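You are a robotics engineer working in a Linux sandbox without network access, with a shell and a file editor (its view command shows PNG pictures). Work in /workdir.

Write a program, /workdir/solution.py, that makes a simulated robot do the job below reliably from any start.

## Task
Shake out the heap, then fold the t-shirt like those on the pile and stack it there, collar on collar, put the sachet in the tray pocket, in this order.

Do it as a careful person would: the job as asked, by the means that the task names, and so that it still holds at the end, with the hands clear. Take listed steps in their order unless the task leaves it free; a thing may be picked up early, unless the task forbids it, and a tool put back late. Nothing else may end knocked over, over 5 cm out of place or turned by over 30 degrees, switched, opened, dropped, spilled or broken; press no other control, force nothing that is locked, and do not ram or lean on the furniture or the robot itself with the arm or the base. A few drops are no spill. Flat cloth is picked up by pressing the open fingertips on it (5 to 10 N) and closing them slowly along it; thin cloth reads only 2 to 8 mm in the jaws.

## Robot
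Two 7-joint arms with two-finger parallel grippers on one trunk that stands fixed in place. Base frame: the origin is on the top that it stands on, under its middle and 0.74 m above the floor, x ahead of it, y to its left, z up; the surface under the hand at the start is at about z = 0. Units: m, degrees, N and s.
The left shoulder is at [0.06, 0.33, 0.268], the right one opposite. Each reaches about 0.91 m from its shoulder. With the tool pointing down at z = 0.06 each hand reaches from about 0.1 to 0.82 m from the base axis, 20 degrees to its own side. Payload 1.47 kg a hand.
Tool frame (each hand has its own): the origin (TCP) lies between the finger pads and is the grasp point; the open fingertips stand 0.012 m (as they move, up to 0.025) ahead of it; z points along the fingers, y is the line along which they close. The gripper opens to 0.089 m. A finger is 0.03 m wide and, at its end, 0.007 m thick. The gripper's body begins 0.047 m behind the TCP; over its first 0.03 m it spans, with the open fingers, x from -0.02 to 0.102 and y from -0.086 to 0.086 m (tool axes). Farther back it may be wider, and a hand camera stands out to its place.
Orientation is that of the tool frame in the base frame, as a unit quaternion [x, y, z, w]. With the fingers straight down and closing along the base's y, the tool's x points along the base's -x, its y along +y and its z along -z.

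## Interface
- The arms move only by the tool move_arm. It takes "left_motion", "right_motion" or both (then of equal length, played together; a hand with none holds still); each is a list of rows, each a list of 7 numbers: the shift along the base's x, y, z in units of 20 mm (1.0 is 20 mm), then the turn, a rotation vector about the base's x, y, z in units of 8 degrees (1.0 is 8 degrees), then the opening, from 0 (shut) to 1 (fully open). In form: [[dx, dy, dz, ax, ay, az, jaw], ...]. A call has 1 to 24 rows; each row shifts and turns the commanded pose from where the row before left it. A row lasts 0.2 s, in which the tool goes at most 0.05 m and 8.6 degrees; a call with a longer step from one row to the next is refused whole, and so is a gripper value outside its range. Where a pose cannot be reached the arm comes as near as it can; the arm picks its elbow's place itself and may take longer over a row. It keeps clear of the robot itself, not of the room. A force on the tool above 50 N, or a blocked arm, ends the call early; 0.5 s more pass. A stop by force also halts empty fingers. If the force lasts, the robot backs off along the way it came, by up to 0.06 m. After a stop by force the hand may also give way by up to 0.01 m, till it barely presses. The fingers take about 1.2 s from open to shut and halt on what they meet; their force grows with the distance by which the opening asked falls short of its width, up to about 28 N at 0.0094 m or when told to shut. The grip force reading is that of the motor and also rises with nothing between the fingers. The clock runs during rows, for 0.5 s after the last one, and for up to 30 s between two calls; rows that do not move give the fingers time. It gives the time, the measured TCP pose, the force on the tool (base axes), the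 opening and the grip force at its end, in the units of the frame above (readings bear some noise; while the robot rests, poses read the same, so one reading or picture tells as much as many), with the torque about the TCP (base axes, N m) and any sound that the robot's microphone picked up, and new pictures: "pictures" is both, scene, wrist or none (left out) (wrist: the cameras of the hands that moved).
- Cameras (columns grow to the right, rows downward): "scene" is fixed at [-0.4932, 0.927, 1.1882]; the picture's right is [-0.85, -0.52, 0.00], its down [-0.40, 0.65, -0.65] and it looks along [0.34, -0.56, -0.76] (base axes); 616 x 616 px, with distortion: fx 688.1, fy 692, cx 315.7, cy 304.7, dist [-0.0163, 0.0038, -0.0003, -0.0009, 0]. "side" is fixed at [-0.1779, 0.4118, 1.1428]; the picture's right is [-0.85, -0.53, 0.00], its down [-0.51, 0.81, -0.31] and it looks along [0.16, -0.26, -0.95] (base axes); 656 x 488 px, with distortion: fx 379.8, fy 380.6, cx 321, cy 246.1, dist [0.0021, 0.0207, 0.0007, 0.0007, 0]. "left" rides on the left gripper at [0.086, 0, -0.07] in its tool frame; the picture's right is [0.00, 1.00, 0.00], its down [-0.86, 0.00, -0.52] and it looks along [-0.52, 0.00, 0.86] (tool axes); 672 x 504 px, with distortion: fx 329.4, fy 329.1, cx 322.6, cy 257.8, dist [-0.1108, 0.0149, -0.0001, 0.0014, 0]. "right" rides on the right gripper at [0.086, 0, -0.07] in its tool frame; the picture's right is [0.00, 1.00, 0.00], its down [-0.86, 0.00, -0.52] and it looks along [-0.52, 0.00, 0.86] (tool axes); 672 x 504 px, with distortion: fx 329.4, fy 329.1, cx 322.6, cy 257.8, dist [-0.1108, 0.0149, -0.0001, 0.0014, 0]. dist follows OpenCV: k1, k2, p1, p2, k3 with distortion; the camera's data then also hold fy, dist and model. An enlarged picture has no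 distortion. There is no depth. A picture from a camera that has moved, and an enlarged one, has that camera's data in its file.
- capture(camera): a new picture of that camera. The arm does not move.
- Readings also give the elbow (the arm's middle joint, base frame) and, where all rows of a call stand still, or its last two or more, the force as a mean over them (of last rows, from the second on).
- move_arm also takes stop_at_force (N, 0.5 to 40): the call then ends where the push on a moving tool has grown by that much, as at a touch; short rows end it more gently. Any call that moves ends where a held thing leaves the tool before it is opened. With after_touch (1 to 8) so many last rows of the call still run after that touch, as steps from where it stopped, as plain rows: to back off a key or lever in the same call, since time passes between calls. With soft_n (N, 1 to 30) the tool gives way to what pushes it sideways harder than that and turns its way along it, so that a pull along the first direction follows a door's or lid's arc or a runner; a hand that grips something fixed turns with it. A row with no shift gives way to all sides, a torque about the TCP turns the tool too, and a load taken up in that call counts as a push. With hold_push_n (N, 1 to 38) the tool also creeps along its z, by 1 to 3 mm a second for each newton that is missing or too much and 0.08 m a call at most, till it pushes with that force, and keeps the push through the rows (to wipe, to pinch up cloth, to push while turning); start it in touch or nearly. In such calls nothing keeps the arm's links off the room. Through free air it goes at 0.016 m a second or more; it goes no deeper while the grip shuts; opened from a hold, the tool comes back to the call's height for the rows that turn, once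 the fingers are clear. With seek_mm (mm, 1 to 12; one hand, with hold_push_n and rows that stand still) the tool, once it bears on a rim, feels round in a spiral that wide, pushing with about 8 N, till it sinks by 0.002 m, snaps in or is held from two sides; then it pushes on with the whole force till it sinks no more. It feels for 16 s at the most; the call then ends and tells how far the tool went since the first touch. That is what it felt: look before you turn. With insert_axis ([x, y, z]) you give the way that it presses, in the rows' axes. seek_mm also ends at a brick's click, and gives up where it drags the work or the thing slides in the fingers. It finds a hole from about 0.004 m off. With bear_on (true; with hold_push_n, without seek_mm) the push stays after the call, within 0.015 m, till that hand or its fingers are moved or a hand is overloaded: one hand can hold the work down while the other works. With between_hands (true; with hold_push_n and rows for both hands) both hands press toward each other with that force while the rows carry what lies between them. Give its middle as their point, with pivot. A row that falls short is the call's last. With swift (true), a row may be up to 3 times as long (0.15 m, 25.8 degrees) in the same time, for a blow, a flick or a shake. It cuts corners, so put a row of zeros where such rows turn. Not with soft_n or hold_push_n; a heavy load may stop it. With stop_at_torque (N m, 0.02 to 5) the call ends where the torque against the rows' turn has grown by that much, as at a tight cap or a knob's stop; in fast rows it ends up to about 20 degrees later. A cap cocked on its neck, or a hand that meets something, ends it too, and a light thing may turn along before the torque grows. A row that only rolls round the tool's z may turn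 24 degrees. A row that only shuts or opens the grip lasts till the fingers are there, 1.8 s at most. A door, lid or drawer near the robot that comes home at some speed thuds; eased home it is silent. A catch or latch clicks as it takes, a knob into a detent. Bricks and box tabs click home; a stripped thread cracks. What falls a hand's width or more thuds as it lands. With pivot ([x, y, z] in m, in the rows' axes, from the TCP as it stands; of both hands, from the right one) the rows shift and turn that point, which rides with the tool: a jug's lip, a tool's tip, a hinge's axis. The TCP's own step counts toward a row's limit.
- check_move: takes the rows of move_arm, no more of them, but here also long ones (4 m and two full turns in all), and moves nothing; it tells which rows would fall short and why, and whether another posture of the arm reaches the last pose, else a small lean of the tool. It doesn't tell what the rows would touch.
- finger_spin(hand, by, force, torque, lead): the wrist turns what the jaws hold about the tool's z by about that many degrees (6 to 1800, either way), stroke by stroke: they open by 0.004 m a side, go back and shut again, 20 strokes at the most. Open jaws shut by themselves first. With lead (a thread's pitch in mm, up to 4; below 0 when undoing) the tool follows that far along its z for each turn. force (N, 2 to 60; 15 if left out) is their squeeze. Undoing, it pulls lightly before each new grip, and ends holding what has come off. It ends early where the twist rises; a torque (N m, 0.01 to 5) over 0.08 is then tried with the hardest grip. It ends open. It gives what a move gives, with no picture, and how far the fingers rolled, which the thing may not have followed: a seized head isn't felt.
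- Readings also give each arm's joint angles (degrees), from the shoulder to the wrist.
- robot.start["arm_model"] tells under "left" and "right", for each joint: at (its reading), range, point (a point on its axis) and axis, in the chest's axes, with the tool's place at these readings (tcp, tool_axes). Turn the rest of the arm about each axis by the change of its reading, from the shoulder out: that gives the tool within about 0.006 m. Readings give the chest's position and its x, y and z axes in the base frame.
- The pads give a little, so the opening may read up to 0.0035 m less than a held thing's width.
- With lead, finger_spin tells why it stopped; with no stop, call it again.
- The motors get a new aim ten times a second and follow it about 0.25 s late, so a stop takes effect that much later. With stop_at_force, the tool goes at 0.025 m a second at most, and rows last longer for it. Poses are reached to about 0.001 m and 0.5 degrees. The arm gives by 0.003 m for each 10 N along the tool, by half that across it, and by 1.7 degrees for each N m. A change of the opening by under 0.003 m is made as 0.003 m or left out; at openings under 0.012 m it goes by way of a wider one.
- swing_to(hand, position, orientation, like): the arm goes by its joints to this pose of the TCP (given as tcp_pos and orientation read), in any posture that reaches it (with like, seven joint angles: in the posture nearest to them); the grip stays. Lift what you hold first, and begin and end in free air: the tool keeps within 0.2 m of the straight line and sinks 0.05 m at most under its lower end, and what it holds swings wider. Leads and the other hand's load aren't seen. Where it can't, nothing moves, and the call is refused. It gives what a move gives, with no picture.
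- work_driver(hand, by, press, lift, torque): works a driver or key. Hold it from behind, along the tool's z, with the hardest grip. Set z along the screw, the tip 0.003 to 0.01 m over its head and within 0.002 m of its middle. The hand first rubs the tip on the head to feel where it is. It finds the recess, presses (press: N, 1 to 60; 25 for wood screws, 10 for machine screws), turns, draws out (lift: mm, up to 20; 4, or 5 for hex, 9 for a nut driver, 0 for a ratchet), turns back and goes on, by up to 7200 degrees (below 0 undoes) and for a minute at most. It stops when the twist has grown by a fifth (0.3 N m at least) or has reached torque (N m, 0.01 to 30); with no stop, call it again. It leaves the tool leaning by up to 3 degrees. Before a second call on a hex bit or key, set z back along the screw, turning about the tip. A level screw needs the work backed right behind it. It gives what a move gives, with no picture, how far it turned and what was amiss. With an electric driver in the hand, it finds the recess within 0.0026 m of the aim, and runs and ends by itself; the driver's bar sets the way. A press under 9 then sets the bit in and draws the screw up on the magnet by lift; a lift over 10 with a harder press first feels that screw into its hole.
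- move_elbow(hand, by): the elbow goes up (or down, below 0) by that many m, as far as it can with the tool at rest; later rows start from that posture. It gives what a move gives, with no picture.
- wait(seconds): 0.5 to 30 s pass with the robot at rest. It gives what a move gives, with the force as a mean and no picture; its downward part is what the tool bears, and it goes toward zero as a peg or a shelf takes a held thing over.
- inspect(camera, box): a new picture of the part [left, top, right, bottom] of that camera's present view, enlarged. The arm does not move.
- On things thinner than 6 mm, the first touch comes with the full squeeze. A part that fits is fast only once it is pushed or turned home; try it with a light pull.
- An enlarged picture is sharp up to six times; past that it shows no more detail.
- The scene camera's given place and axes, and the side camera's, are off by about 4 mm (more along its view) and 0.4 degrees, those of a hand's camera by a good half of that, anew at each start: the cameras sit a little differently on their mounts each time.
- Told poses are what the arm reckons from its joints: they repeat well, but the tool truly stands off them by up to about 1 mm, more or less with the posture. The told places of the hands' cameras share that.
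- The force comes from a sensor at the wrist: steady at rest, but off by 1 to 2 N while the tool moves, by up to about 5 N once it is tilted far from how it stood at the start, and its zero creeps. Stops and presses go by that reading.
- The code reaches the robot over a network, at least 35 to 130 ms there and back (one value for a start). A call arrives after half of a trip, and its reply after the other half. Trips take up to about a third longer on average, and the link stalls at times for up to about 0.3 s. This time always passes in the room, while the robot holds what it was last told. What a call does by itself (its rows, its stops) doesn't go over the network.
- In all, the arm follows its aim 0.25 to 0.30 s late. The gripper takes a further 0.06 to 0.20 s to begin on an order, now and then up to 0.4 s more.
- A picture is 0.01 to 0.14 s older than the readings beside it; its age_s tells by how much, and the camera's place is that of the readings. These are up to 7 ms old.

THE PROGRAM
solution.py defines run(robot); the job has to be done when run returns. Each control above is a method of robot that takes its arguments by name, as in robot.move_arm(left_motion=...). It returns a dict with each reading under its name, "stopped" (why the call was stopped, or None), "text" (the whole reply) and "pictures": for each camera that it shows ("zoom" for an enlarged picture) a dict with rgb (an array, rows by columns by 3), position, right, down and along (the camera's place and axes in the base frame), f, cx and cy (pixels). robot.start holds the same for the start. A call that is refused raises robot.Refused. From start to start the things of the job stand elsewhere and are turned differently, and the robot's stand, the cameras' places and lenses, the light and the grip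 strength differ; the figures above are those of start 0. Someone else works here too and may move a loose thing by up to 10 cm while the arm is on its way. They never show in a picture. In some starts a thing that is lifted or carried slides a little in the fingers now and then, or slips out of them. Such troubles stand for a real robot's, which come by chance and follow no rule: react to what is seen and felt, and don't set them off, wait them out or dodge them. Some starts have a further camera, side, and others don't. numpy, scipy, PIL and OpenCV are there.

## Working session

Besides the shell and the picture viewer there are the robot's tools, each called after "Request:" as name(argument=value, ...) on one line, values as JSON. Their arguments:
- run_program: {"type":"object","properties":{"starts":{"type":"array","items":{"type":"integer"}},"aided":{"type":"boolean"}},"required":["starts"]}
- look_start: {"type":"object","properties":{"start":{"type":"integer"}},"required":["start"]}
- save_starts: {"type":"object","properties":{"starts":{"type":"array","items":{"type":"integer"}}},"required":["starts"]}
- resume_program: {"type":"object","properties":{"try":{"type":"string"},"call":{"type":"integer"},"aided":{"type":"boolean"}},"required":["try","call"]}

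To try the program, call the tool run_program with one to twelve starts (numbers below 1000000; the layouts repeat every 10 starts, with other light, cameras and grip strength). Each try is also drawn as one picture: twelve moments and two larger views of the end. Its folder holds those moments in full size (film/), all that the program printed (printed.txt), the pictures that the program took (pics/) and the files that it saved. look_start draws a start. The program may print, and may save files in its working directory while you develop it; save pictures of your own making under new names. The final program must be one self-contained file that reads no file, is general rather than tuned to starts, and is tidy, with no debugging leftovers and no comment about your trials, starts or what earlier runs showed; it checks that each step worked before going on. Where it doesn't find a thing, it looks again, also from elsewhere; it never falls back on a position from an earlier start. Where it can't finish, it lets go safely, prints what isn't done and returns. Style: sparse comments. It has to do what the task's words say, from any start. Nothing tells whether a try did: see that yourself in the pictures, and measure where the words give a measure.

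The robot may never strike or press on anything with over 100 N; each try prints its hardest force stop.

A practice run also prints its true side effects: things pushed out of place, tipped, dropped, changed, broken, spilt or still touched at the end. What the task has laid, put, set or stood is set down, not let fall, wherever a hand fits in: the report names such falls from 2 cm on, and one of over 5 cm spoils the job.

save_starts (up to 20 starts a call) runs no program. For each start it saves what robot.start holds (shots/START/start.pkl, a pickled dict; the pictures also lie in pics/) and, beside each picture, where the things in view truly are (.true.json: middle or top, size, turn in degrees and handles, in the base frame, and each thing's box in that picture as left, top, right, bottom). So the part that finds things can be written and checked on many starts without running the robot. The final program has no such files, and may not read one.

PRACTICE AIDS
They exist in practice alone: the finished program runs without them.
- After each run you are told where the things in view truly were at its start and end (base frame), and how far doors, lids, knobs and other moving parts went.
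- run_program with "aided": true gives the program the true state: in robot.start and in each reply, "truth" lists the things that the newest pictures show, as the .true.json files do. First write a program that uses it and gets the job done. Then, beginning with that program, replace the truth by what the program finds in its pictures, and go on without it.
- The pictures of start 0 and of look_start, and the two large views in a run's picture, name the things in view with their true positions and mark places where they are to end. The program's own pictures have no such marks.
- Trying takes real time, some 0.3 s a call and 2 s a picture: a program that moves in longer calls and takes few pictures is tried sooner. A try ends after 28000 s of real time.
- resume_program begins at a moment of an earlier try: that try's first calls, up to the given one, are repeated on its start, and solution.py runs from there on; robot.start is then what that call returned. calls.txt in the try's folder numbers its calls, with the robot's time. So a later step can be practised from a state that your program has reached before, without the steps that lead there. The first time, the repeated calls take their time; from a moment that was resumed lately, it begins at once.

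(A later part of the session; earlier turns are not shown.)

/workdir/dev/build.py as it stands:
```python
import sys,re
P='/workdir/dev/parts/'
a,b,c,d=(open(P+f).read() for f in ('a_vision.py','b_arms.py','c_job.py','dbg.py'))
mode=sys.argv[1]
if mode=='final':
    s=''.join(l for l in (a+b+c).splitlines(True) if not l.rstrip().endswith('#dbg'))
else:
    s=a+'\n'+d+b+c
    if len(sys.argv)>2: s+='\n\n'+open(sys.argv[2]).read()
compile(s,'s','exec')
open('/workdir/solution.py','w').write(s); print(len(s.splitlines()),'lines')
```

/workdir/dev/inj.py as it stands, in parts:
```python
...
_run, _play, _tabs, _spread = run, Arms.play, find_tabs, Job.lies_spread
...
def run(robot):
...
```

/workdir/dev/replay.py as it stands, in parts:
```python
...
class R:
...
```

```bash
cd /workdir; sed -n 1,290p dev/parts/c_job.py
```

```text
# ---------------------------------------------------------------- the job

MIDDLE = 0.03
CLEARING = np.array([0.42, MIDDLE])
INSET = 0.045


def nearer_hand(at):
    return 'left' if at[1] > 0 else 'right'


class Job:
    def __init__(self, robot):
        self.arms = Arms(robot)
        self.pile = None
        self.shaken = self.may_stroke = False
        self.lays, self.neighbour = 0, -1

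    def overview(self):
        self.arms.place({hand: self.arms.viewpoint([0.34, MIDDLE + 0.13 * side, 0], 0.52) for hand, side in SIDE.items()})
        return [self.arms.picture(hand) for hand in SIDE]

    def see_shirt(self, z=0.004, pics=None):
        plan = Plan(pics or self.overview(), Frame((0, 0)), (0.07, 0.76), (-0.5, 0.66), z)
        mask = plan.garment((abs(self.pile.frame.local(plan.xy)) > 0.16).any(-1))
        if mask is None:
            raise Failed('the t-shirt is not in sight')
        return plan, mask

    def see_pile(self, near):
        for _ in range(3):
            pics = [self.arms.look('left', [*near, 0.04], 0.38, 180, 8)]
            pile = find_folded(pics, near, 0.04, 0)
            if pile is None:
                return None
            near, off = pile.frame.origin, np.linalg.norm(pile.frame.origin - near)
            if off < 0.04:
                break
        pics.append(self.arms.look('left', [*near, 0.04], 0.36, 180, 35))
        z = level(pics, pile.frame, (0.09, 0.07), np.arange(0.01, 0.13, 0.002))
        pile = find_folded(pics[:1], near, z - 0.006, 0) or pile
        show('pile', pile.plan, pile.mask, [pile.frame(0)], [(pile.frame(-0.1), pile.frame(0.1))], vars(pile))  #dbg
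        pile.z = z + 0.006
        return pile if pile.fill > 0.85 else None

    def find_pile(self):
        for near in ([self.pile.frame.origin] if self.pile else []) + [(0.17, 0.55), (0.35, 0.65), (0.2, 0.75), (0.42, 0.42)]:
            pile = self.see_pile(np.array(near))
            if pile:
                self.pile = pile
                return
        raise Failed('no pile of folded shirts is in sight')

    def survey(self):
        self.arms.wall = min(find_wall(self.overview()), 0.72)
        log('wall', self.arms.wall)  #dbg
        self.find_pile()

    def floor(self, at, margin=0.0):
        """The height of what lies at a place, or within the margin of it."""
        a, b = self.pile.frame.local(at[:2])
        if abs(a) < self.pile.length / 2 + margin and abs(b) < self.pile.width / 2 + margin:
            return self.pile.z
        return 0.008 if -0.21 - margin < a < 0.14 + margin and abs(b) < 0.125 + margin else 0.0

    def carry(self, hand, to, yaw=None, pitch=0.0):
        """Takes a held thing round the arm's base to above a place, low over what lies between."""
        arms = self.arms
        here = arms.position(hand)
        first, last = arms.polar(hand, here), arms.polar(hand, to, yaw)
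        if yaw is None:
            last[2] = first[2]
        path = []
        for share in np.linspace(0, 1, 2 + int(np.linalg.norm(to - here[:2]) / 0.04)):
            bearing, distance, twist = first + share * (last - first)
            at = arms.chains[hand].points[0, :2] + distance * unit(bearing)
            path.append(([*at, max(self.floor(at, 0.09) + 0.052, here[2] * (1 - share))], tool(bearing + twist, pitch)))
        arms.go({hand: path}, speed=0.2)

    def set_down(self, hand, floor):
        """Lowers what the hand holds until it rests on something; gives the hand's height over the floor."""
        arms = self.arms
        x, y, z = arms.position(hand)
        arms.go({hand: [([x, y, min(z, floor + 0.052)],)]}, speed=0.1)
        arms.go({hand: [([x, y, floor + 0.015],)]}, speed=0.012, stop_at_force=2.5)
        return arms.position(hand)[2] - floor

    def let_go(self):
        """Sets down what is held, in the clear middle of the table, and lifts the hands."""
        arms = self.arms
        held = [hand for hand in SIDE if arms.holds(hand)]
        try:
            if len(held) == 2:
                arms.go({hand: [([*arms.position(hand)[:2], 0.045],)] for hand in held})
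            elif held:
                self.open_up([OTHER[held[0]]])
                arms.park(OTHER[held[0]])
                self.carry(held[0], CLEARING)
                self.set_down(held[0], 0)
        except Failed as failure:
            print('Letting go where the hands are:', failure)
        self.open_up(SIDE)

    def open_up(self, hands):
        arms = self.arms
        arms.go({hand: [(None, None, max(arms.jaw[hand], arms.width(hand) + 0.02))] for hand in hands})
        arms.rise(hands, max(self.floor(arms.position(hand), 0.15) for hand in hands) if self.pile else 0)

    # ------------------------------------------------------------ shaking out

    def lift_and_shake(self, yaws):
        """Hangs the gripped shirt between the hands, shakes it, and gives the hands' distance when it is taut."""
        arms = self.arms
        left, right = arms.position('left')[:2], arms.position('right')[:2]
        span, turn = np.linalg.norm(left - right), wrap(heading(left - right), 90)
        paths = {hand: [] for hand in SIDE}
        for hand, side in SIDE.items():
            bearing, _, twist = arms.polar(hand, arms.position(hand))
            for share, height in ((0.1, 0.1), (0.4, 0.22), (0.7, 0.3), (0.9, 0.37), (1, 0.5)):
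                middle = (1 - share) * (left + right) / 2 + share * np.array([0.26, MIDDLE])
                at = middle + side * span / 2 * unit(turn + share * (90 - turn))
                paths[hand].append(([*at, height], tool((1 - share) * (bearing + twist) + share * yaws[hand])))
        arms.go(paths)
        arms.check_hold(SIDE)

        def stretch():
            pull = 3 if all(map(arms.grips_hard, SIDE)) else 2
            log('pull', pull)  #dbg
            self.sweep(yaws, 0.62, [(0.26, 0.5)], speed=0.05, stop_at_force=pull)
            return arms.position('left')[1] - arms.position('right')[1] - 0.004 * pull

        self.sweep(yaws, stretch() - 0.028, [(0.26, 0.5)])
        arms.play({hand: [[0, 0, dz, 0, 0, 0, 0] for dz in (-0.09, 0.09) * 2] for hand in SIDE}, swift=True)
        self.shaken = True
        return stretch()

    def sweep(self, yaws, span, path, **options):
        """Moves both hands side by side through places (x, z)."""
        self.arms.go({hand: [([x, MIDDLE + side * span / 2, z], tool(yaws[hand])) for x, z in path]
                      for hand, side in SIDE.items()}, **options)
        self.arms.check_hold(SIDE)

    def pairs_of_ends(self, plan, mask, hem):
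        """Ends of the shirt for the left and the right hand, the best pair first."""
        if plan.area(mask) < 0.05:
            x, y = plan.xy[mask].mean(0)
            plan, mask = self.see_shirt(0.012, [self.arms.look(nearer_hand((x, y)), [min(x, 0.36), max(y - 0.03, -0.28), 0], 0.5)])
            self.dbg = plan, mask  #dbg
            tabs = sorted(find_tabs(plan, mask), key=lambda tab: -tab.size)[:3]
            return sorted(permutations(tabs, 2), key=lambda pair: (not all(tab.size for tab in pair), pair[1].at[1] - pair[0].at[1]))
        self.dbg = plan, mask  #dbg
        tabs = find_tabs(plan, mask)
        if hem:
            # Laid by one side, the shirt comes down turned over, with its hem where both hands reach it.
            corner = min(tabs, key=lambda tab: np.linalg.norm(tab.at - hem.frame(*hem.corners[1])) + 0.05 * (not tab.size))
            others = sorted((tab for tab in tabs if hem.frame.local(tab.at)[0] < -0.06),
                            key=lambda tab: (not tab.size, abs(np.linalg.norm(tab.at - corner.at) - 1.7 * self.pile.width)))
        else:
            # What trailed last hung lowest and is a true corner; it is paired with each of the held ends in turn.
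            corner = min(tabs, key=lambda tab: tab.at[0] + 0.05 * (not tab.size))
            others = sorted(tabs, key=lambda tab: -tab.at @ [1, self.neighbour])
            self.neighbour *= -1
        return [pair for other in others if other is not corner
                for pair in sorted(permutations((corner, other)), key=lambda pair: pair[1].at[1] - pair[0].at[1])]

    def spread_by_ends(self, pairs, skip):
        """Spreads the shirt from two of its ends; tells whether there are two that the hands can take."""
        arms, choices = self.arms, []
        for left, right in pairs:
            yaw = wrap(right.out + 90, 180, 180)
            grips = {'right': (right.at, right.out + 180, max(yaw, 190) if right.at[1] < -0.3 else yaw),
                     'left': (left.at, left.out + 180, wrap(left.out + 90, 200, 180))}
            if np.linalg.norm(left.at - right.at) > 0.15 and left.at[1] > right.at[1] - 0.1 and arms.can_pinch(grips):
                choices.append(grips)
        if len(choices) <= skip:
            return False
        show('ends', *self.dbg, [t.at for pair in pairs for t in pair], [(at - 0.019 * unit(o), at + 0.019 * unit(o)) for at, o, _ in choices[skip].values()], choices[skip])  #dbg
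        arms.pinch(choices[skip], 0.038, keep=0)
        yaws, end = {'left': 180, 'right': 180}, arms.wall - 0.145
        span = self.lift_and_shake(yaws)
        log('span', span)  #dbg
        self.sweep(yaws, span, [(end - 0.435, 0.47), (end - 0.395, 0.41), (end - 0.285, 0.29), (end - 0.035, 0.055), (end, 0.036)])
        self.open_up(SIDE)
        return True

    def spread_by_hem(self, hem):
        """Lifts the shirt by its hem and lays it on its chest, so fast that the sleeves have no time to droop under it.

        Tells whether the hands can take the hem that way round.
        """
        arms, turn = self.arms, wrap(hem.frame.turn + 180 * hem.face_up)
        grips, yaws = {}, {}
        for hand, side in SIDE.items():
            sign = -side if hem.face_up else side
            at = hem.frame(*hem.corners[sign] - [0.012, sign * 0.018])
            twist = OUTSIDE[hand] + turn - arms.polar(hand, at)[0]
            yaws[hand] = OUTSIDE[hand if 12 < twist < 348 else OTHER[hand]]
            grips[hand] = at, hem.frame.turn + 180, yaws[hand] + turn
        log('hem grips', grips, arms.can_pinch(grips))  #dbg
        if abs(turn) > 105 or not arms.can_pinch(grips):
            return False
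        arms.pinch(grips, keep=0)
        span, end = self.lift_and_shake(yaws), arms.wall - 0.137
        log('span', span)  #dbg
        self.sweep(yaws, span, [(0.15, 0.47)])
        path = [(0.24, 0.39), (0.325, 0.305), (end - 0.165, 0.22), (end - 0.105, 0.14), (end - 0.055, 0.065)]
        self.sweep(yaws, span, path, speed=0.745, swift=True)
        self.sweep(yaws, span, [(end, 0.036)])
        arms.release({hand: [0.042, 0, -0.004] for hand in SIDE}, 0.012)
        # Only when lifted straight from its back do the sleeves curl so that they land on top, where a stroke turns them out.
        self.may_stroke = hem.face_up and abs(turn) < 45
        return True

    def drag_out(self, plan, mask):
        """Draws the shirt out by one end, toward the middle of the table."""
        arms = self.arms
        ends = [(tab, hand) for tab in find_tabs(plan, mask) for hand in SIDE if 0.24 < arms.polar(hand, tab.at)[1] < 0.68]
        if not ends:
            raise Failed('the t-shirt is out of reach')
        tab, hand = min(ends, key=lambda end: arms.polar(end[1], end[0].at)[1] - 50 * end[0].size)
        log('drag out', hand, tab.at)  #dbg
        arms.park(OTHER[hand])
        arms.pinch({hand: (tab.at, tab.out + 180, wrap(tab.out + 90, arms.polar(hand, tab.at)[0] + 180, 180))}, 0.038, keep=0)
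        self.carry(hand, CLEARING)
        arms.go({hand: [([0.34, MIDDLE, 0.25],), ([0.25, MIDDLE, 0.47],), ([0.27, MIDDLE, 0.3],), ([0.54, MIDDLE, 0.045],)]})
        self.open_up([hand])

    def lies_spread(self, plan, mask, turn):
        """The shirt's outline, if it lies at full length and width, hem away from the robot, where the hands can fold it."""
        body = outline(plan, mask, square_up(plan.xy[mask], turn, 0.58, 0.95))
        waist, neck = body.frame(body.hem - 0.05), body.frame(*collar(body.points, -1))
        log('collar', collar(body.points, -1))  #dbg
        shirt = outline(plan, mask, Frame((waist + neck) / 2, heading(waist - neck)))
        sides = np.array([shirt.side(shirt.hem - np.arange(0.03, 0.21, 0.01), sign) for sign in (1, -1)]) / self.pile.width
        slope = max(shirt.end(sign * 0.12, -1) - shirt.neck for sign in (1, -1))
        x, y = shirt.frame(shirt.hem)
        log('flat', dict(turn=shirt.frame.turn, mid=shirt.frame(shirt.hem), length=shirt.hem - shirt.neck, lo=sides.min(1), hi=sides.max(1), slope=slope, sleeves=[sleeve_end(shirt, sign)[1] / self.pile.width for sign in (1, -1)], narrowest=sides.mean(0).min(), area=plan.area(mask)))  #dbg
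        flat = (shirt.hem - shirt.neck > 1.81 * self.pile.length and slope < 0.09
                and abs(sides - BODY).max() < 0.14 and sides.mean(0).min() > 0.96 * BODY)
        placed = 0.05 < self.arms.wall - x < 0.13 and abs(y - MIDDLE) < 0.045 and abs(wrap(shirt.frame.turn)) < 9
        return shirt if flat and placed else None

    def smooth(self, shirt, sign):
        """Holds the shirt down with one hand while the other strokes a sleeve outward."""
        arms, frame, jaw = self.arms, shirt.frame, 0.025
        wiper, holder = ('left', 'right') if sign > 0 else ('right', 'left')
        at = {wiper: frame(shirt.hem - 0.315, sign * 0.11), holder: frame(shirt.hem - 0.315, -sign * 0.08)}
        log('smooth', sign)  #dbg
        arms.place({hand: ([*at[hand] + [0, side * 0.02], 0.15], tool(frame.turn + 180)) for hand, side in SIDE.items()})
        arms.go({hand: [([*at[hand] + [0, side * 0.01], 0.08], None, jaw), ([*at[hand], 0.032],)] for hand, side in SIDE.items()})
        still, outward = [0] * 6 + [jaw], [*0.014 * unit(frame.turn + sign * 90), 0, 0, 0, 0, jaw]
        arms.play({holder: [still] * 6}, hold_push_n=12, bear_on=True)
        with suppress(Slipped):
            arms.play({wiper: [still] * 10 + [outward] * 12}, hold_push_n=1.5)
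        arms.rise(SIDE)

    def shake_out(self):
        failures = by_hem = 0
        while self.lays < 24:
            try:
                plan, mask = self.see_shirt()
                hem = find_hem(plan, mask, self.pile.width)
                show('spread', plan, mask, [hem.frame(*c) for c in hem.corners.values()] if hem else [], [], [plan.area(mask), hem and vars(hem)])  #dbg
                shirt = self.shaken and hem and not hem.face_up and abs(hem.frame.turn) < 25 and self.lies_spread(plan, mask, hem.frame.turn)
                curled = shirt and self.may_stroke and [
                    sign for sign in (1, -1) if sleeve_end(shirt, sign)[1] < 0.93 * SLEEVE * self.pile.width]
                self.may_stroke = False
                if shirt and not curled:
                    return shirt
                self.lays += 1
                if shirt:
                    for sign in curled:
                        self.smooth(shirt, sign)
                elif hem and failures < 2 and by_hem < 4 and self.spread_by_hem(hem):
                    by_hem += 1
                else:
                    by_hem = 0
                    if not self.spread_by_ends(self.pairs_of_ends(plan, mask, hem), failures % 4 // 2):
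                        self.drag_out(plan, mask)
                failures = 0
            except Failed as failure:
                print('Shaking out again:', failure)
                log('FAILED', failure)  #dbg
                failures += 1
                if failures > 7:
                    break
                self.let_go()
        raise Failed('the t-shirt could not be spread flat')
```

```bash
cd /workdir; sed -n 290,560p dev/parts/c_job.py; cat dev/replay.py; cat dev/ed.py
```

```text
        raise Failed('the t-shirt could not be spread flat')

    # ------------------------------------------------------------ folding

    def fold_side(self, shirt, sign):
        """Turns one side and its sleeve over the back."""
        arms, frame, half = self.arms, shirt.frame, self.pile.width / 2 + 0.004
        far, near = ('left', 'right') if sign > 0 else ('right', 'left')
        cuff, tip = sleeve_end(shirt, sign)
        inner = {far: (shirt.hem - 0.025, shirt.side(shirt.hem - 0.025, sign) - 0.032),
                 near: (cuff, tip - 0.036)}
        inward = frame.turn - sign * 90
        log('side', sign, inner)  #dbg
        arms.pinch({hand: (frame(a, sign * (v + 0.0225)), inward, frame.turn) for hand, (a, v) in inner.items()}, swivel={far: 30})
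        paths = {}
        for hand, (a, v) in inner.items():
            start, end = sign * frame.local(arms.position(hand)[:2])[1], 2 * half + 0.01 - v
            paths[hand] = [([*frame(a, sign * (start + end + (start - end) * np.cos(t)) / 2),
                             0.028 + 0.75 * (v - half) * np.sin(t) + 0.017 * t / np.pi], tool(frame.turn))
                           for t in np.linspace(0, np.pi, 7)[1:]]
        arms.go(paths, speed=0.15)
        arms.check_hold(paths)
        log('wads', [arms.width(hand) for hand in paths])  #dbg
        arms.release({hand: [*0.045 * unit(inward), -0.005] for hand in paths}, 0.016)
        shirt = outline(*self.see_shirt(0.008), frame)
        edge = shirt.side(np.linspace(shirt.hem - 0.02, shirt.neck + 0.07, 8), sign)
        show('side', shirt.plan, shirt.mask, [], [(frame(-0.25, sign * half), frame(0.25, sign * half))], edge - half)  #dbg
        if abs(edge - half).max() > 0.025:
            raise Failed('a side fold is not straight')
        return shirt

    def fold_across(self, strip):
        """Turns the collar half over the hem half."""
        arms = self.arms
        strip = outline(strip.plan, strip.mask, square_up(strip.plan.xy[strip.mask], strip.frame.turn, 0.15, 0.95))
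        frame, inner = strip.frame, strip.neck + 0.057
        offset = self.pile.width / 2 - 0.024
        log('across', frame.turn, frame(strip.hem), frame(strip.neck))  #dbg
        arms.pinch({hand: (frame(inner - 0.0275, side * offset), frame.turn, OUTSIDE[hand] + frame.turn)
                    for hand, side in SIDE.items()}, 0.055)
        end = inner + 2 * self.pile.length - 0.096
        paths = {}
        for hand, side in SIDE.items():
            start = frame.local(arms.position(hand)[:2])[0]
            paths[hand] = [([*frame((start + end + (start - end) * np.cos(t)) / 2, side * offset),
                             0.028 + 0.12 * np.sin(t) + 0.035 * t / np.pi], tool(OUTSIDE[hand] + frame.turn, 0, side * 10 * t / np.pi))
                           for t in np.linspace(0, np.pi, 9)[1:]]
        arms.go(paths, speed=0.15)
        arms.check_hold(SIDE)
        log('wads', [arms.width(hand) for hand in paths])  #dbg
        arms.release({hand: [*0.05 * unit(frame.turn), -0.005] for hand in SIDE}, 0.017, 0.03)
        return self.see_packet(frame(strip.hem - 0.1), frame.turn)

    def see_packet(self, near, turn):
        """The folded shirt on the table, if it is like those on the pile."""
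        pics = self.overview() if near[1] < 0.25 else [self.arms.look('left', [min(near[0], 0.48), near[1], 0.015], 0.36, 180, 8)]
        packet, pile = find_folded(pics, near, 0.022, turn), self.pile
        if packet: show('packet', packet.plan, packet.mask, [packet.frame(0)], [(packet.frame(-0.1), packet.frame(0.1))], vars(packet))  #dbg
        if not (packet and abs(packet.width - pile.width) < 0.026 and abs(packet.length - pile.length) < 0.02
                and packet.fill > 0.88 and packet.out < 0.012):
            raise Failed('the folded t-shirt is not neat')
        return packet

    # ------------------------------------------------------------ stacking

    def bring_to_pile(self, packet):
        """Slides the folded shirt over the table until it lies in line before the pile, and takes it by its fold."""
        arms = self.arms
        for _ in range(6):
            arms.park('right')
            self.find_pile()
            frame, near, turn = self.pile.frame, packet.frame.origin, packet.frame.turn
            a, b = frame.local(near)
            try:
                if abs(a - 0.3) < 0.03 and abs(b) < 0.015 and abs(turn - frame.turn) < 5:
                    return arms.pinch({'left': (packet.frame(0.0105 - packet.length / 2), turn, turn + 270)}, keep=0.3, floor=0.002)
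                press = -np.sign(b) * (packet.width / 2 - 0.025)
                stops = [frame(0.3, press - 0.26)] * bool(b < -0.3) + [frame(0.3, press)]
                near = near + arms.slide('left', packet.frame(0, press), turn + 270, stops, frame.turn + 270)
            except Failed as failure:
                print('Bringing the t-shirt to the pile again:', failure)
                self.open_up(['left'])
            packet = self.see_packet(near, frame.turn)
        raise Failed('the folded t-shirt does not slide to the pile')

    def stack(self):
        """Draws the folded shirt up onto the pile, high enough not to push the pile along."""
        arms, pile = self.arms, self.pile
        front = pile.length / 2
        steps = [(front + 0.05, 0.065), (front, 0.1), (front - 0.06, 0.115), (front - 0.11, 0.115),
                 (0.075 - front, 0.1), (0.045 - front, 0.075), (0.03 - front, 0.055), (0.025 - front, 0.042)]
        with suppress(Failed):
            arms.go({'left': [([*pile.frame(a), pile.z + z], tool(pile.frame.turn + 270)) for a, z in steps]}, speed=0.12)
        self.open_up(['left'])
        top = self.see_pile(pile.frame.origin)
        log('stacked', top and (pile.frame.local(top.frame.origin), top.frame.turn - pile.frame.turn, top.z))  #dbg
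        cv2.imwrite('d99_oblique.jpg', np.asarray(arms.look('left', [*pile.frame.origin, 0.06], 0.28, 180, 50)['rgb'])[40:400, 150:510, ::-1])  #dbg
        if not (top and tops(top, pile)):
            self.take_back()
            raise Failed('the t-shirt does not lie square on the pile')
        self.pile = top

    def take_back(self):
        """Lifts a badly stacked shirt off the pile."""
        arms, frame = self.arms, self.pile.frame
        plan = Plan([arms.look('left', [*frame(0.15), 0.02], 0.42, 180, 8)], frame, (-0.15, 0.45), (-0.06, 0.06), 0.03)
        at = frame(max(plan.a[(plan.score(cloth) > 0).mean(1) > 0.5], default=0.1) - 0.1)
        top = self.floor(at, 0.04) + 0.04
        arms.place({'left': ([*at, top + 0.08], tool(frame.turn + 180))})
        arms.go({'left': [([*at, top + 0.04], None, 0.045)]})
        arms.go({'left': [([*at, 0.02],)]}, speed=0.025, stop_at_force=3)
        floor = arms.position('left')[2] - 0.022
        arms.rise(['left'], floor)
        arms.pinch({'left': (at, frame.turn + 90, frame.turn + 180)}, keep=0, floor=floor)
        arms.go({'left': [([*at, 0.3],), ([*frame(0.33), 0.25],)]}, speed=0.12)

    def put_shirt(self):
        for _ in range(4):
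            shirt = self.shake_out()
            try:
                for sign in (-1, 1):
                    shirt = self.fold_side(shirt, sign)
                self.bring_to_pile(self.fold_across(shirt))
                return self.stack()
            except Failed as failure:
                print('Folding again:', failure)
                log('FAILED', failure)  #dbg
                self.let_go()
        raise Failed('the t-shirt could not be folded and stacked')

    # ------------------------------------------------------------ the sachet

    def see_pocket(self):
        """The pocket, and a picture from straight above it."""
        for _ in range(2):
            frame = self.pile.frame
            pic = self.arms.look('left', [*frame(-self.pile.length / 2 - 0.05, 0.02), 0], 0.36, frame.turn)
            pocket = find_pocket(pic, self.pile, 0.026)
            if pocket: show('pocket', pocket.plan, pocket.mask, [pocket.frame(0), pocket.frame(INSET)], [], vars(pocket))  #dbg
            if pocket and pocket.length > 0.1 and pocket.depth > 0.05:
                return pocket, pic
            self.find_pile()
        raise Failed('the tray pocket is not in sight')

    def see_sachet(self, near):
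        for at in (near, CLEARING, (0.14, -0.12), (0.42, -0.22), (0.14, 0.14), (0.42, 0.35), (0.2, 0.6), (0.42, 0.7)):
            hand = nearer_hand(at)
            pic = self.arms.look(hand, [*at, 0], 0.42, 180, 25 if at[0] < 0.25 else 0)
            sachet = self.spot_sachet(pic)
            if sachet:
                return sachet
        raise Failed('the sachet is not in sight')

    def spot_sachet(self, pic):
        for floor in (self.pile.z, 0.008, 0.0):
            sachet = find_sachet(pic, floor + 0.012)
            if sachet and (self.floor(sachet.at) == floor or floor == 0):
                show('sachet', sachet.plan, sachet.mask, [sachet.at], [(sachet.at, sachet.at + 0.035 * unit(sachet.turn))], vars(sachet))  #dbg
                return sachet
        return None

    @staticmethod
    def grip_pose(sachet, across, pitch, back=0.0):
        """The pose whose fingertips flank the sachet just over its floor, or stand back from there along the fingers."""
        orientation = tool(sachet.turn + across, pitch)
        height = (0.009 if across % 180 else 0.013) + 0.015 * abs(np.sin(np.radians(pitch)))
        return [*sachet.at, sachet.z - 0.001] - orientation.apply([0, 0, height + back]), orientation

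    def reach_for(self, sachet):
        """Brings a hand over the sachet: if it can, the left one, closing along its length as the pocket needs."""
        arms, hand = self.arms, nearer_hand(sachet.at + [0, 0.05])
        ways = [(h, across, pitch) for h in (hand, OTHER[hand]) for pitch in (0, 12, -12, -24) for across in (90, 270, 0, 180)]
        for hand, across, pitch in ways:
            poses = [self.grip_pose(sachet, across, pitch, back) for back in (0.1, 0)]
            if 15 < arms.polar(hand, sachet.at, sachet.turn + across)[2] < 345 and all(arms.reaches(hand, *pose) for pose in poses):
                try:
                    arms.park(OTHER[hand])
                    arms.place({hand: self.grip_pose(sachet, across, pitch, 0.14)})
                    if arms.can_go(hand, poses):
                        return hand, across, pitch
                except Failed:
                    continue
        raise Failed('the sachet is out of reach')

    def take(self, sachet):
        arms = self.arms
        hand, across, pitch = self.reach_for(sachet)
        log('take', hand, across, pitch)  #dbg
        for back in (0.1, 0.05, 0.05, 0.05):
            arms.go({hand: [self.grip_pose(sachet, across, pitch, back)]})
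            seen = find_sachet(arms.picture(hand), sachet.z)
            log('hover', seen and vars(seen))  #dbg
            if not seen or np.linalg.norm(seen.at - sachet.at) > 0.04:
                raise Failed('the sachet has moved')
            seen.turn = wrap(seen.turn, sachet.turn, 180)
            sachet, off = seen, np.linalg.norm(seen.at - sachet.at) + 0.0005 * abs(seen.turn - sachet.turn)
            if back < 0.1 and off < 0.005:
                break
        arms.go({hand: [self.grip_pose(sachet, across, pitch, 0.032)]}, speed=0.1)
        if arms.go({hand: [self.grip_pose(sachet, across, pitch)]}, speed=0.025, stop_at_force=4):
            raise Failed('a finger came down on something')
        arms.go({hand: [(None, None, 0)]})
        log('grip', arms.width(hand))  #dbg
        arms.check_hold([hand])
        return hand, across, pitch

    def lay_in(self, pocket):
        """Sets the sachet in the left hand down in the pocket, as near its middle as the arm reaches well."""
        arms = self.arms
        b = next((b for b in np.arange(0, pocket.length / 2 - 0.06, 0.01) if arms.polar('left', pocket.frame(INSET, b))[1] > 0.26), 0.05)
        self.carry('left', pocket.frame(INSET, b), pocket.frame.turn)
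        arms.check_hold(['left'])
        seen = find_pocket(arms.picture('left'), self.pile, 0.026)
        if seen: show('pocket2', seen.plan, seen.mask, [seen.frame(0), pocket.frame(0)], [], vars(seen))  #dbg
        if seen and seen.length > 0.8 * pocket.length and abs(seen.frame.local(pocket.frame(0, b))[0]) > 0.008:
            raise Failed('the tray has moved')
        height = self.set_down('left', 0.008)
        log('height', height)  #dbg
        if height > 0.034:
            raise Failed('the sachet does not sink into the pocket')

    def put_sachet(self):
        near = np.array([0.14, -0.12])
        for _ in range(10):
            try:
                pocket, pic = self.see_pocket()
                sachet = self.spot_sachet(pic) or self.see_sachet(near)
                corners = pocket.frame.local(Frame(sachet.at, sachet.turn)(
                    np.array([1, 1, -1, -1]) * sachet.length / 2, np.array([1, -1, 1, -1]) * sachet.width / 2))
                if (abs(corners - [INSET, 0]) < [INSET - 0.005, pocket.length / 2 - 0.005]).all():
                    log('in pocket', pocket.frame.local(sachet.at), wrap(sachet.turn - pocket.frame.turn, 90, 180))  #dbg
                    return
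                near = sachet.at
                hand, across, pitch = self.take(sachet)
                if hand == 'left' and across % 180 and pitch == 0:
                    self.lay_in(pocket)
                else:
                    self.carry(hand, CLEARING, pitch=pitch)
                    self.arms.check_hold([hand])
                    self.set_down(hand, 0)
                    near = CLEARING
                self.open_up([hand])
            except Failed as failure:
                print('Taking the sachet again:', failure)
                log('FAILED', failure)  #dbg
                self.let_go()
        raise Failed('the sachet could not be put in the pocket')


def run(robot):
    job = Job(robot)
    steps = [('finding the pile', job.survey), ('folding and stacking the t-shirt', job.put_shirt),
             ('putting the sachet in the pocket', job.put_sachet)]
    for k, (_, step) in enumerate(steps):
        try:
            step()
        except Failed as failure:
            print(f'Not done: {", ".join(name for name, _ in steps[k:])} ({failure}).')
            return
    print('Done.')
# runs the job logic against recorded pictures with a stub robot, to catch coding errors
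import sys,pickle,os,glob,json,traceback
sys.path[:0]=['/workdir','/workdir/dev']; os.makedirs('/tmp/smoke',exist_ok=True); os.chdir('/tmp/smoke')
from solution import *
from geo import load
class R:
    class Refused(Exception): pass
    def __init__(s,files):
        s.start=pickle.load(open('/workdir/shots/4/start.pkl','rb')); s.now={k:v for k,v in s.start.items() if k.startswith(('left','right'))}; s.files=files; s.now.update(stopped=None,text='every row is in reach')
    def swing_to(s,hand,position,orientation,like):
        s.now=dict(s.now); s.now.update({hand+'_tcp_pos':position,hand+'_orientation':orientation,hand+'_joint angles':like}); return s.now
    def move_arm(s,**k):
        s.now=dict(s.now,stopped=None)
        s.now=dict(s.now)
        for h in SIDE:
            if h+'_motion' in k:
                m=np.array(k[h+'_motion']); assert len(m)<=24 and np.isfinite(m).all()
                lim=3 if k.get('swift') else 1
                assert np.linalg.norm(m[:,:3],axis=1).max()<=2.5*lim and np.linalg.norm(m[:,3:6],axis=1).max()<=1.075*lim,m
                if 'stop_at_force' in k and len(m)>3 and abs(m[0,1])>0.01: m=m[:1]; s.now['stopped']='as was asked'
                o=Rot.from_quat(s.now[h+'_orientation'])
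                for r in m: o=Rot.from_rotvec(r[3:6]*8,degrees=True)*o
                s.now.update({h+'_tcp_pos':list(np.array(s.now[h+'_tcp_pos'])+m[:,:3].sum(0)*.02),h+'_orientation':o.as_quat(),h+'_gripper_width':max(m[-1,6]*OPEN,0.004)})
        return s.now
    def check_move(s,**k): return s.now
    def capture(s,camera):
        while not s.files[0].endswith(camera+'.png'): s.files.pop(0)
        return {'pictures':{camera:load(s.files.pop(0))}}
P=lambda d:sorted(glob.glob(f'/workdir/runs/{d}/pics/*.png'))
f=[x for x in P(sys.argv[1]) if '/000_' not in x]
f+=f[-2:]*int(sys.argv[2])
import solution
if len(sys.argv)>3: solution.variant=lambda: sys.argv[3]
try: run(R(f))
except BaseException: traceback.print_exc()
if os.path.exists('log.txt'): print(open('log.txt').read()[-int(os.environ.get('TAIL',1500)):]); os.remove('log.txt')
class Ed:
    def __init__(s,n): s.p='/workdir/dev/parts/'+n; s.s=open(s.p).read()
    def rep(s,a,b,n=1):
        assert s.s.count(a)==n,(s.s.count(a),a)
        s.s=s.s.replace(a,b)
    def between(s,a,b,new):
        i=s.s.index(a); j=s.s.index(b,i); s.s=s.s[:i]+new+s.s[j:]
    def save(s): open(s.p,'w').write(s.s)
```

```bash
cd /workdir; ls runs | tail -30; cat runs/037_start85/log.txt | cut -c1-220; ls runs/037_start85/pics/*.png | xargs -n1 basename | tr '\n' ' '
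```

```text
029_start70
029_start71
029_start72
029_start73
029_start74
029_start75
029_start76
029_start77
029_start78
029_start79
030_start77
031_start77
032_start77
033_start77
034_start72
035_start72
036_start72
037_start80
037_start81
037_start82
037_start83
037_start84
037_start85
037_start86
037_start87
037_start88
037_start89
037_start90
037_start91
038_start88
@4 wall 0.694
@8 d01 pile {frame: F([0.18 0.57] 17.6), width: 0.178, length: 0.222, z: 0.040, fill: 0.949, out: 0.003, motif: [-0.068  0.002]}
@11 d02 spread [0.028, None]
@13 d03 ends {right: [[ 0.339 -0.272], 94.645, 184.645], left: [[ 0.28  -0.097], 314.671, 224.671]}
@22 span 0.423
@29 d04 spread [0.098, {frame: F([0.287 0.032] -176.0), corners: {1: [-0.002  0.158], -1: [-0.005 -0.155]}, face_up: True, score: 0.818}]
@29 hem grips {left: [[0.294 0.17 ], 4, 274.000], right: [[ 0.311 -0.106], 4, 94.000]} True
@38 span 0.293
@48 d05 spread [0.146, {frame: F([0.597 0.027] 0.0), corners: {1: [-0.003  0.161], -1: [-0.003 -0.156]}, face_up: False, score: 0.910}]
@48 collar [-0.218 -0.007]
@48 flat {turn: 2.023, mid: [0.597 0.03 ], length: 0.440, lo: [0.884 0.87 ], hi: [0.909 0.892], slope: 0.040, sleeves: [1.341, 1.317], narrowest: 0.881, area: 0.146}
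@48 smooth -1
@58 d06 spread [0.144, {frame: F([0.592 0.022] 0.0), corners: {1: [-0.004  0.16 ], -1: [-0.002 -0.157]}, face_up: False, score: 0.913}]
@58 collar [-0.211 -0.014]
@58 flat {turn: 2.967, mid: [0.592 0.024], length: 0.429, lo: [0.89  0.856], hi: [0.931 0.896], slope: 0.036, sleeves: [1.392, 1.352], narrowest: 0.885, area: 0.144}
@58 side -1 {right: [0.213, 0.127], left: [-0.084, 0.204]}
@63 wads [0.004, 0.004]
@70 d07 side [-0.003 -0.004 -0.005 -0.006 -0.008 -0.01  -0.013 -0.012]
@70 side 1 {left: [0.214, 0.122], right: [-0.070, 0.211]}
@75 wads [0.004, 0.004]
@82 d08 side [-0.001 -0.    -0.001 -0.002 -0.005 -0.005 -0.005 -0.006]
@82 across 3.432 [0.592 0.026] [0.159 0.   ]
@87 wads [0.004, 0.005]
@94 d09 packet {frame: F([0.526 0.022] 4.2), width: 0.178, length: 0.223, z: 0.022, fill: 0.916, out: 0.006, motif: [-0.06   0.005]}
@99 d10 pile {frame: F([0.18 0.57] 17.6), width: 0.179, length: 0.225, z: 0.038, fill: 0.945, out: 0.002, motif: [-0.07   0.003]}
@106 d11 packet {frame: F([0.471 0.656] 15.9), width: 0.188, length: 0.228, z: 0.022, fill: 0.903, out: 0.002, motif: [-0.065  0.006]}
@110 d12 pile {frame: F([0.18 0.57] 17.6), width: 0.178, length: 0.224, z: 0.040, fill: 0.944, out: 0.002, motif: [-0.069  0.003]}
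@120 d13 pile {frame: F([0.185 0.572] 15.5), width: 0.182, length: 0.226, z: 0.070, fill: 0.937, out: 0.005, motif: [-0.067  0.002]}
@120 stacked [[0.006 0.   ], -2.130, 0.082]
@124 d14 pocket {frame: F([-0.017  0.489] 11.9), length: 0.319, depth: 0.095}
@126 d15 sachet {at: [ 0.073 -0.156], turn: 14.036, z: 0.012, length: 0.070, width: 0.045, whole: True}
@129 take right 270 12
@131 hover {at: [ 0.073 -0.156], turn: 14.697, z: 0.012, length: 0.069, width: 0.046, whole: True}
@133 hover {at: [ 0.073 -0.157], turn: 14.744, z: 0.012, length: 0.069, width: 0.049, whole: True}
@136 grip 0.070
@143 d16 pocket {frame: F([-0.017  0.486] 11.0), length: 0.330, depth: 0.095}
@143 park for left {left: -0.130}
@146 d17 sachet {at: [0.418 0.033], turn: -26.147, z: 0.012, length: 0.068, width: 0.044, whole: True}
@148 take left 90 0
@150 hover {at: [0.423 0.03 ], turn: -26.565, z: 0.012, length: 0.068, width: 0.045, whole: True}
@152 hover {at: [0.423 0.031], turn: -25.741, z: 0.012, length: 0.068, width: 0.045, whole: True}
@155 grip 0.069
@159 d18 pocket2 {frame: F([-0.004  0.457] 15.9), length: 0.173, depth: 0.053}
@161 height 0.029
@165 d19 pocket {frame: F([-0.022  0.512] 14.8), length: 0.250, depth: 0.093}
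@165 d20 sachet {at: [0.008 0.594], turn: 100.222, z: 0.020, length: 0.068, width: 0.044, whole: True}
@165 in pocket [0.051 0.072] 85.452
000_left.png 000_right.png 000_scene.png 000_side.png 004_left.png 005_right.png 007_left.png 010_left.png 012_left.png 013_right.png 016_right.png 036_left.png 037_right.png 060_left.png 061_right.png 073_left.png 074_right.png 089_left.png 090_right.png 104_left.png 105_right.png 118_left.png 119_right.png 122_left.png 124_left.png 133_left.png 135_left.png 137_left.png 146_left.png 148_left.png 150_left.png 153_left.png 155_right.png 160_right.png 162_right.png 173_left.png 177_left.png 181_left.png 183_left.png 191_left.png 198_left.png 
```

```bash
cd /workdir; cat > dev/replay2.py <<'E'
# stub robot that serves the recorded pictures in a given order, to catch coding errors
import sys,os,glob,traceback
src=open('/workdir/dev/replay.py').read().split("P=lambda")[0]
exec(src)
import solution
solution.variant=lambda: 'std'
d=sys.argv[1]
f=[glob.glob(f'/workdir/runs/{d}/pics/{int(n):03d}_*.png')[0] for n in sys.argv[2].split()]
try: solution._run(R(f)) if hasattr(solution,'_run') else run(R(f))
except BaseException: traceback.print_exc()
if os.path.exists('log.txt'): print(open('log.txt').read()[-int(os.environ.get('TAIL',1500)):]); os.remove('log.txt')
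E
python dev/build.py dev dev/inj.py; rm -f /tmp/smoke/log.txt
TAIL=2500 python dev/replay2.py 037_start85 "4 5 7 10 12 13 16 36 37 73 74 89 90 104 105 118 119 122 124 133 135 137 146 148 150 153 155 160 162 173 177 181 183 191 198" | cut -c1-200
echo ------; TAIL=800 python dev/replay2.py 037_start85 "4 5 7 10 12 13 16 36 37 73 74 89 90 104 105 118 119 122 124 133 135 137 135 137 137 133 73 74" 2>&1| cut -c1-200
```

```text
1261 lines
Taking the sachet again: a finger came down on something
: 0.178, length: 0.222, z: 0.040, fill: 0.949, out: 0.003, motif: [-0.068  0.002]}
@11 d02 spread [0.028, None]
@13 d03 ends {right: [[ 0.34  -0.275], 94.645, 184.645], left: [[ 0.277 -0.094], 314.671, 224.671]}
@18 pull 2
@21 pull 2
@22 span 0.184
@29 d04 spread [0.098, {frame: F([0.287 0.032] -176.0), corners: {1: [-0.002  0.158], -1: [-0.005 -0.155]}, face_up: True, score: 0.818}]
@29 hem grips {left: [[0.294 0.17 ], 4, 274.000], right: [[ 0.311 -0.106], 4, 94.000]} True
@34 pull 2
@37 pull 2
@38 span 0.271
@48 d05 spread [0.144, {frame: F([0.592 0.022] 0.0), corners: {1: [-0.004  0.16 ], -1: [-0.002 -0.157]}, face_up: False, score: 0.913}]
@48 collar [-0.211 -0.014]
@48 flat {turn: 2.967, mid: [0.592 0.024], length: 0.429, lo: [0.89  0.856], hi: [0.931 0.896], slope: 0.036, sleeves: [1.392, 1.352], narrowest: 0.885, area: 0.144}
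@48 side -1 {right: [0.213, 0.127], left: [-0.084, 0.204]}
@53 wads [0.004, 0.004]
@60 d06 side [-0.003 -0.004 -0.005 -0.006 -0.008 -0.01  -0.013 -0.012]
@60 side 1 {left: [0.214, 0.122], right: [-0.070, 0.211]}
@65 wads [0.004, 0.004]
@68 park for right {left: -0.050, right: -0.008}
@73 d07 side [-0.001 -0.    -0.001 -0.002 -0.005 -0.005 -0.005 -0.006]
@73 across 3.432 [0.592 0.026] [0.159 0.   ]
@78 wads [0.004, 0.004]
@85 d08 packet {frame: F([0.526 0.022] 4.2), width: 0.178, length: 0.223, z: 0.022, fill: 0.916, out: 0.006, motif: [-0.06   0.005]}
@90 d09 pile {frame: F([0.18 0.57] 17.6), width: 0.179, length: 0.225, z: 0.038, fill: 0.945, out: 0.002, motif: [-0.07   0.003]}
@97 d10 packet {frame: F([0.471 0.656] 15.9), width: 0.188, length: 0.228, z: 0.022, fill: 0.903, out: 0.002, motif: [-0.065  0.006]}
@101 d11 pile {frame: F([0.18 0.57] 17.6), width: 0.178, length: 0.224, z: 0.040, fill: 0.944, out: 0.002, motif: [-0.069  0.003]}
@111 d12 pile {frame: F([0.185 0.572] 15.5), width: 0.182, length: 0.226, z: 0.070, fill: 0.937, out: 0.005, motif: [-0.067  0.002]}
@111 stacked [[0.006 0.   ], -2.130, 0.082]
@115 d13 pocket {frame: F([-0.017  0.489] 11.9), length: 0.319, depth: 0.095}
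@117 d14 sachet {at: [ 0.073 -0.156], turn: 14.036, z: 0.012, length: 0.070, width: 0.045, whole: True}
@120 take right 270 12
@122 hover {at: [ 0.073 -0.156], turn: 14.697, z: 0.012, length: 0.069, width: 0.046, whole: True}
@124 hover {at: [ 0.073 -0.157], turn: 14.744, z: 0.012, length: 0.069, width: 0.049, whole: True}
@126 FAILED a finger came down on something
@130 d15 pocket {frame: F([-0.017  0.486] 11.0), length: 0.330, depth: 0.095}

------
Traceback (most recent call last):
  File "/workdir/dev/replay2.py", line 9, in <module>
    try: solution._run(R(f)) if hasattr(solution,'_run') else run(R(f))
         ~~~~~~~~~~~~~^^^^^^
  File "/workdir/solution.py", line 1223, in run
    step()
    ~~~~^^
  File "/workdir/solution.py", line 1089, in put_shirt
    shirt = self.fold_side(shirt, sign)
  File "/workdir/solution.py", line 992, in fold_side
    shirt = outline(*self.see_shirt(0.008), frame)
                     ~~~~~~~~~~~~~~^^^^^^^
  File "/workdir/solution.py", line 704, in see_shirt
    plan = Plan(pics or self.overview(), Frame((0, 0)), (0.07, 0.76), (-0.5, 0.66), z)
                        ~~~~~~~~~~~~~^^
  File "/workdir/solution.py", line 701, in overview
    return [self.arms.picture(hand) for hand in SIDE]
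            ~~~~~~~~~~~~~~~~~^^^^^^
  File "/workdir/solution.py", line 618, in picture
    return dict(self.call('capture', camera=hand)['pictures'][hand], holding=self.jaw[hand] < OPEN - 0.005)
                ~~~~~~~~~^^^^^^^^^^^^^^^^^^^^^^^^
  File "/workdir/solution.py", line 459, in call
    reply = getattr(self.robot, name)(**arguments)
  File "<string>", line 27, in capture
IndexError: list index out of range
Folding again: the t-shirt does not lie square on the pile
02, motif: [-0.065  0.006]}
@101 d11 pile {frame: F([0.18 0.57] 17.6), width: 0.178, length: 0.224, z: 0.040, fill: 0.944, out: 0.002, motif: [-0.069  0.003]}
@111 d12 pile {frame: F([0.18 0.57] 17.7), width: 0.178, length: 0.223, z: 0.040, fill: 0.945, out: 0.002, motif: [-0.07   0.003]}
@111 stacked [[0. 0.], 0.018, 0.052]
@123 FAILED the t-shirt does not lie square on the pile
@135 d13 spread [0.144, {frame: F([0.592 0.022] 0.0), corners: {1: [-0.004  0.16 ], -1: [-0.002 -0.157]}, face_up: False, score: 0.922}]
@135 collar [-0.211 -0.014]
@135 flat {turn: 2.967, mid: [0.592 0.024], length: 0.429, lo: [0.889 0.854], hi: [0.93  0.895], slope: 0.036, sleeves: [1.390, 1.350], narrowest: 0.883, area: 0.144}
@135 side -1 {right: [0.213, 0.127], left: [-0.084, 0.204]}
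@140 wads [0.004, 0.004]
Traceback (most recent call last):
  File "/workdir/dev/replay2.py", line 9, in <module>
    try: solution._run(R(f)) if hasattr(solution,'_run') else run(R(f))
         ~~~~~~~~~~~~~^^^^^^
  File "/workdir/solution.py", line 1223, in run
    step()
    ~~~~^^
  File "/workdir/solution.py", line 1194, in put_sachet
    sachet = self.spot_sachet(pic) or self.see_sachet(near)
                                      ~~~~~~~~~~~~~~~^^^^^^
  File "/workdir/solution.py", line 1115, in see_sachet
    pic = self.arms.look(hand, [*at, 0], 0.42, 180, 25 if at[0] < 0.25 else 0)
  File "/workdir/solution.py", line 622, in look
    return self.picture(hand)
           ~~~~~~~~~~~~^^^^^^
  File "/workdir/solution.py", line 618, in picture
    return dict(self.call('capture', camera=hand)['pictures'][hand], holding=self.jaw[hand] < OPEN - 0.005)
                ~~~~~~~~~^^^^^^^^^^^^^^^^^^^^^^^^
  File "/workdir/solution.py", line 459, in call
    reply = getattr(self.robot, name)(**arguments)
  File "<string>", line 27, in capture
IndexError: list index out of range
```

```bash
cd /workdir; echo "std deep side climb1 std across nowipe climb2 hem deep sachet std" > dev/queue.txt; python dev/build.py dev dev/inj.py; cp -r dev/parts dev/parts_v6
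```

```text
1261 lines
```

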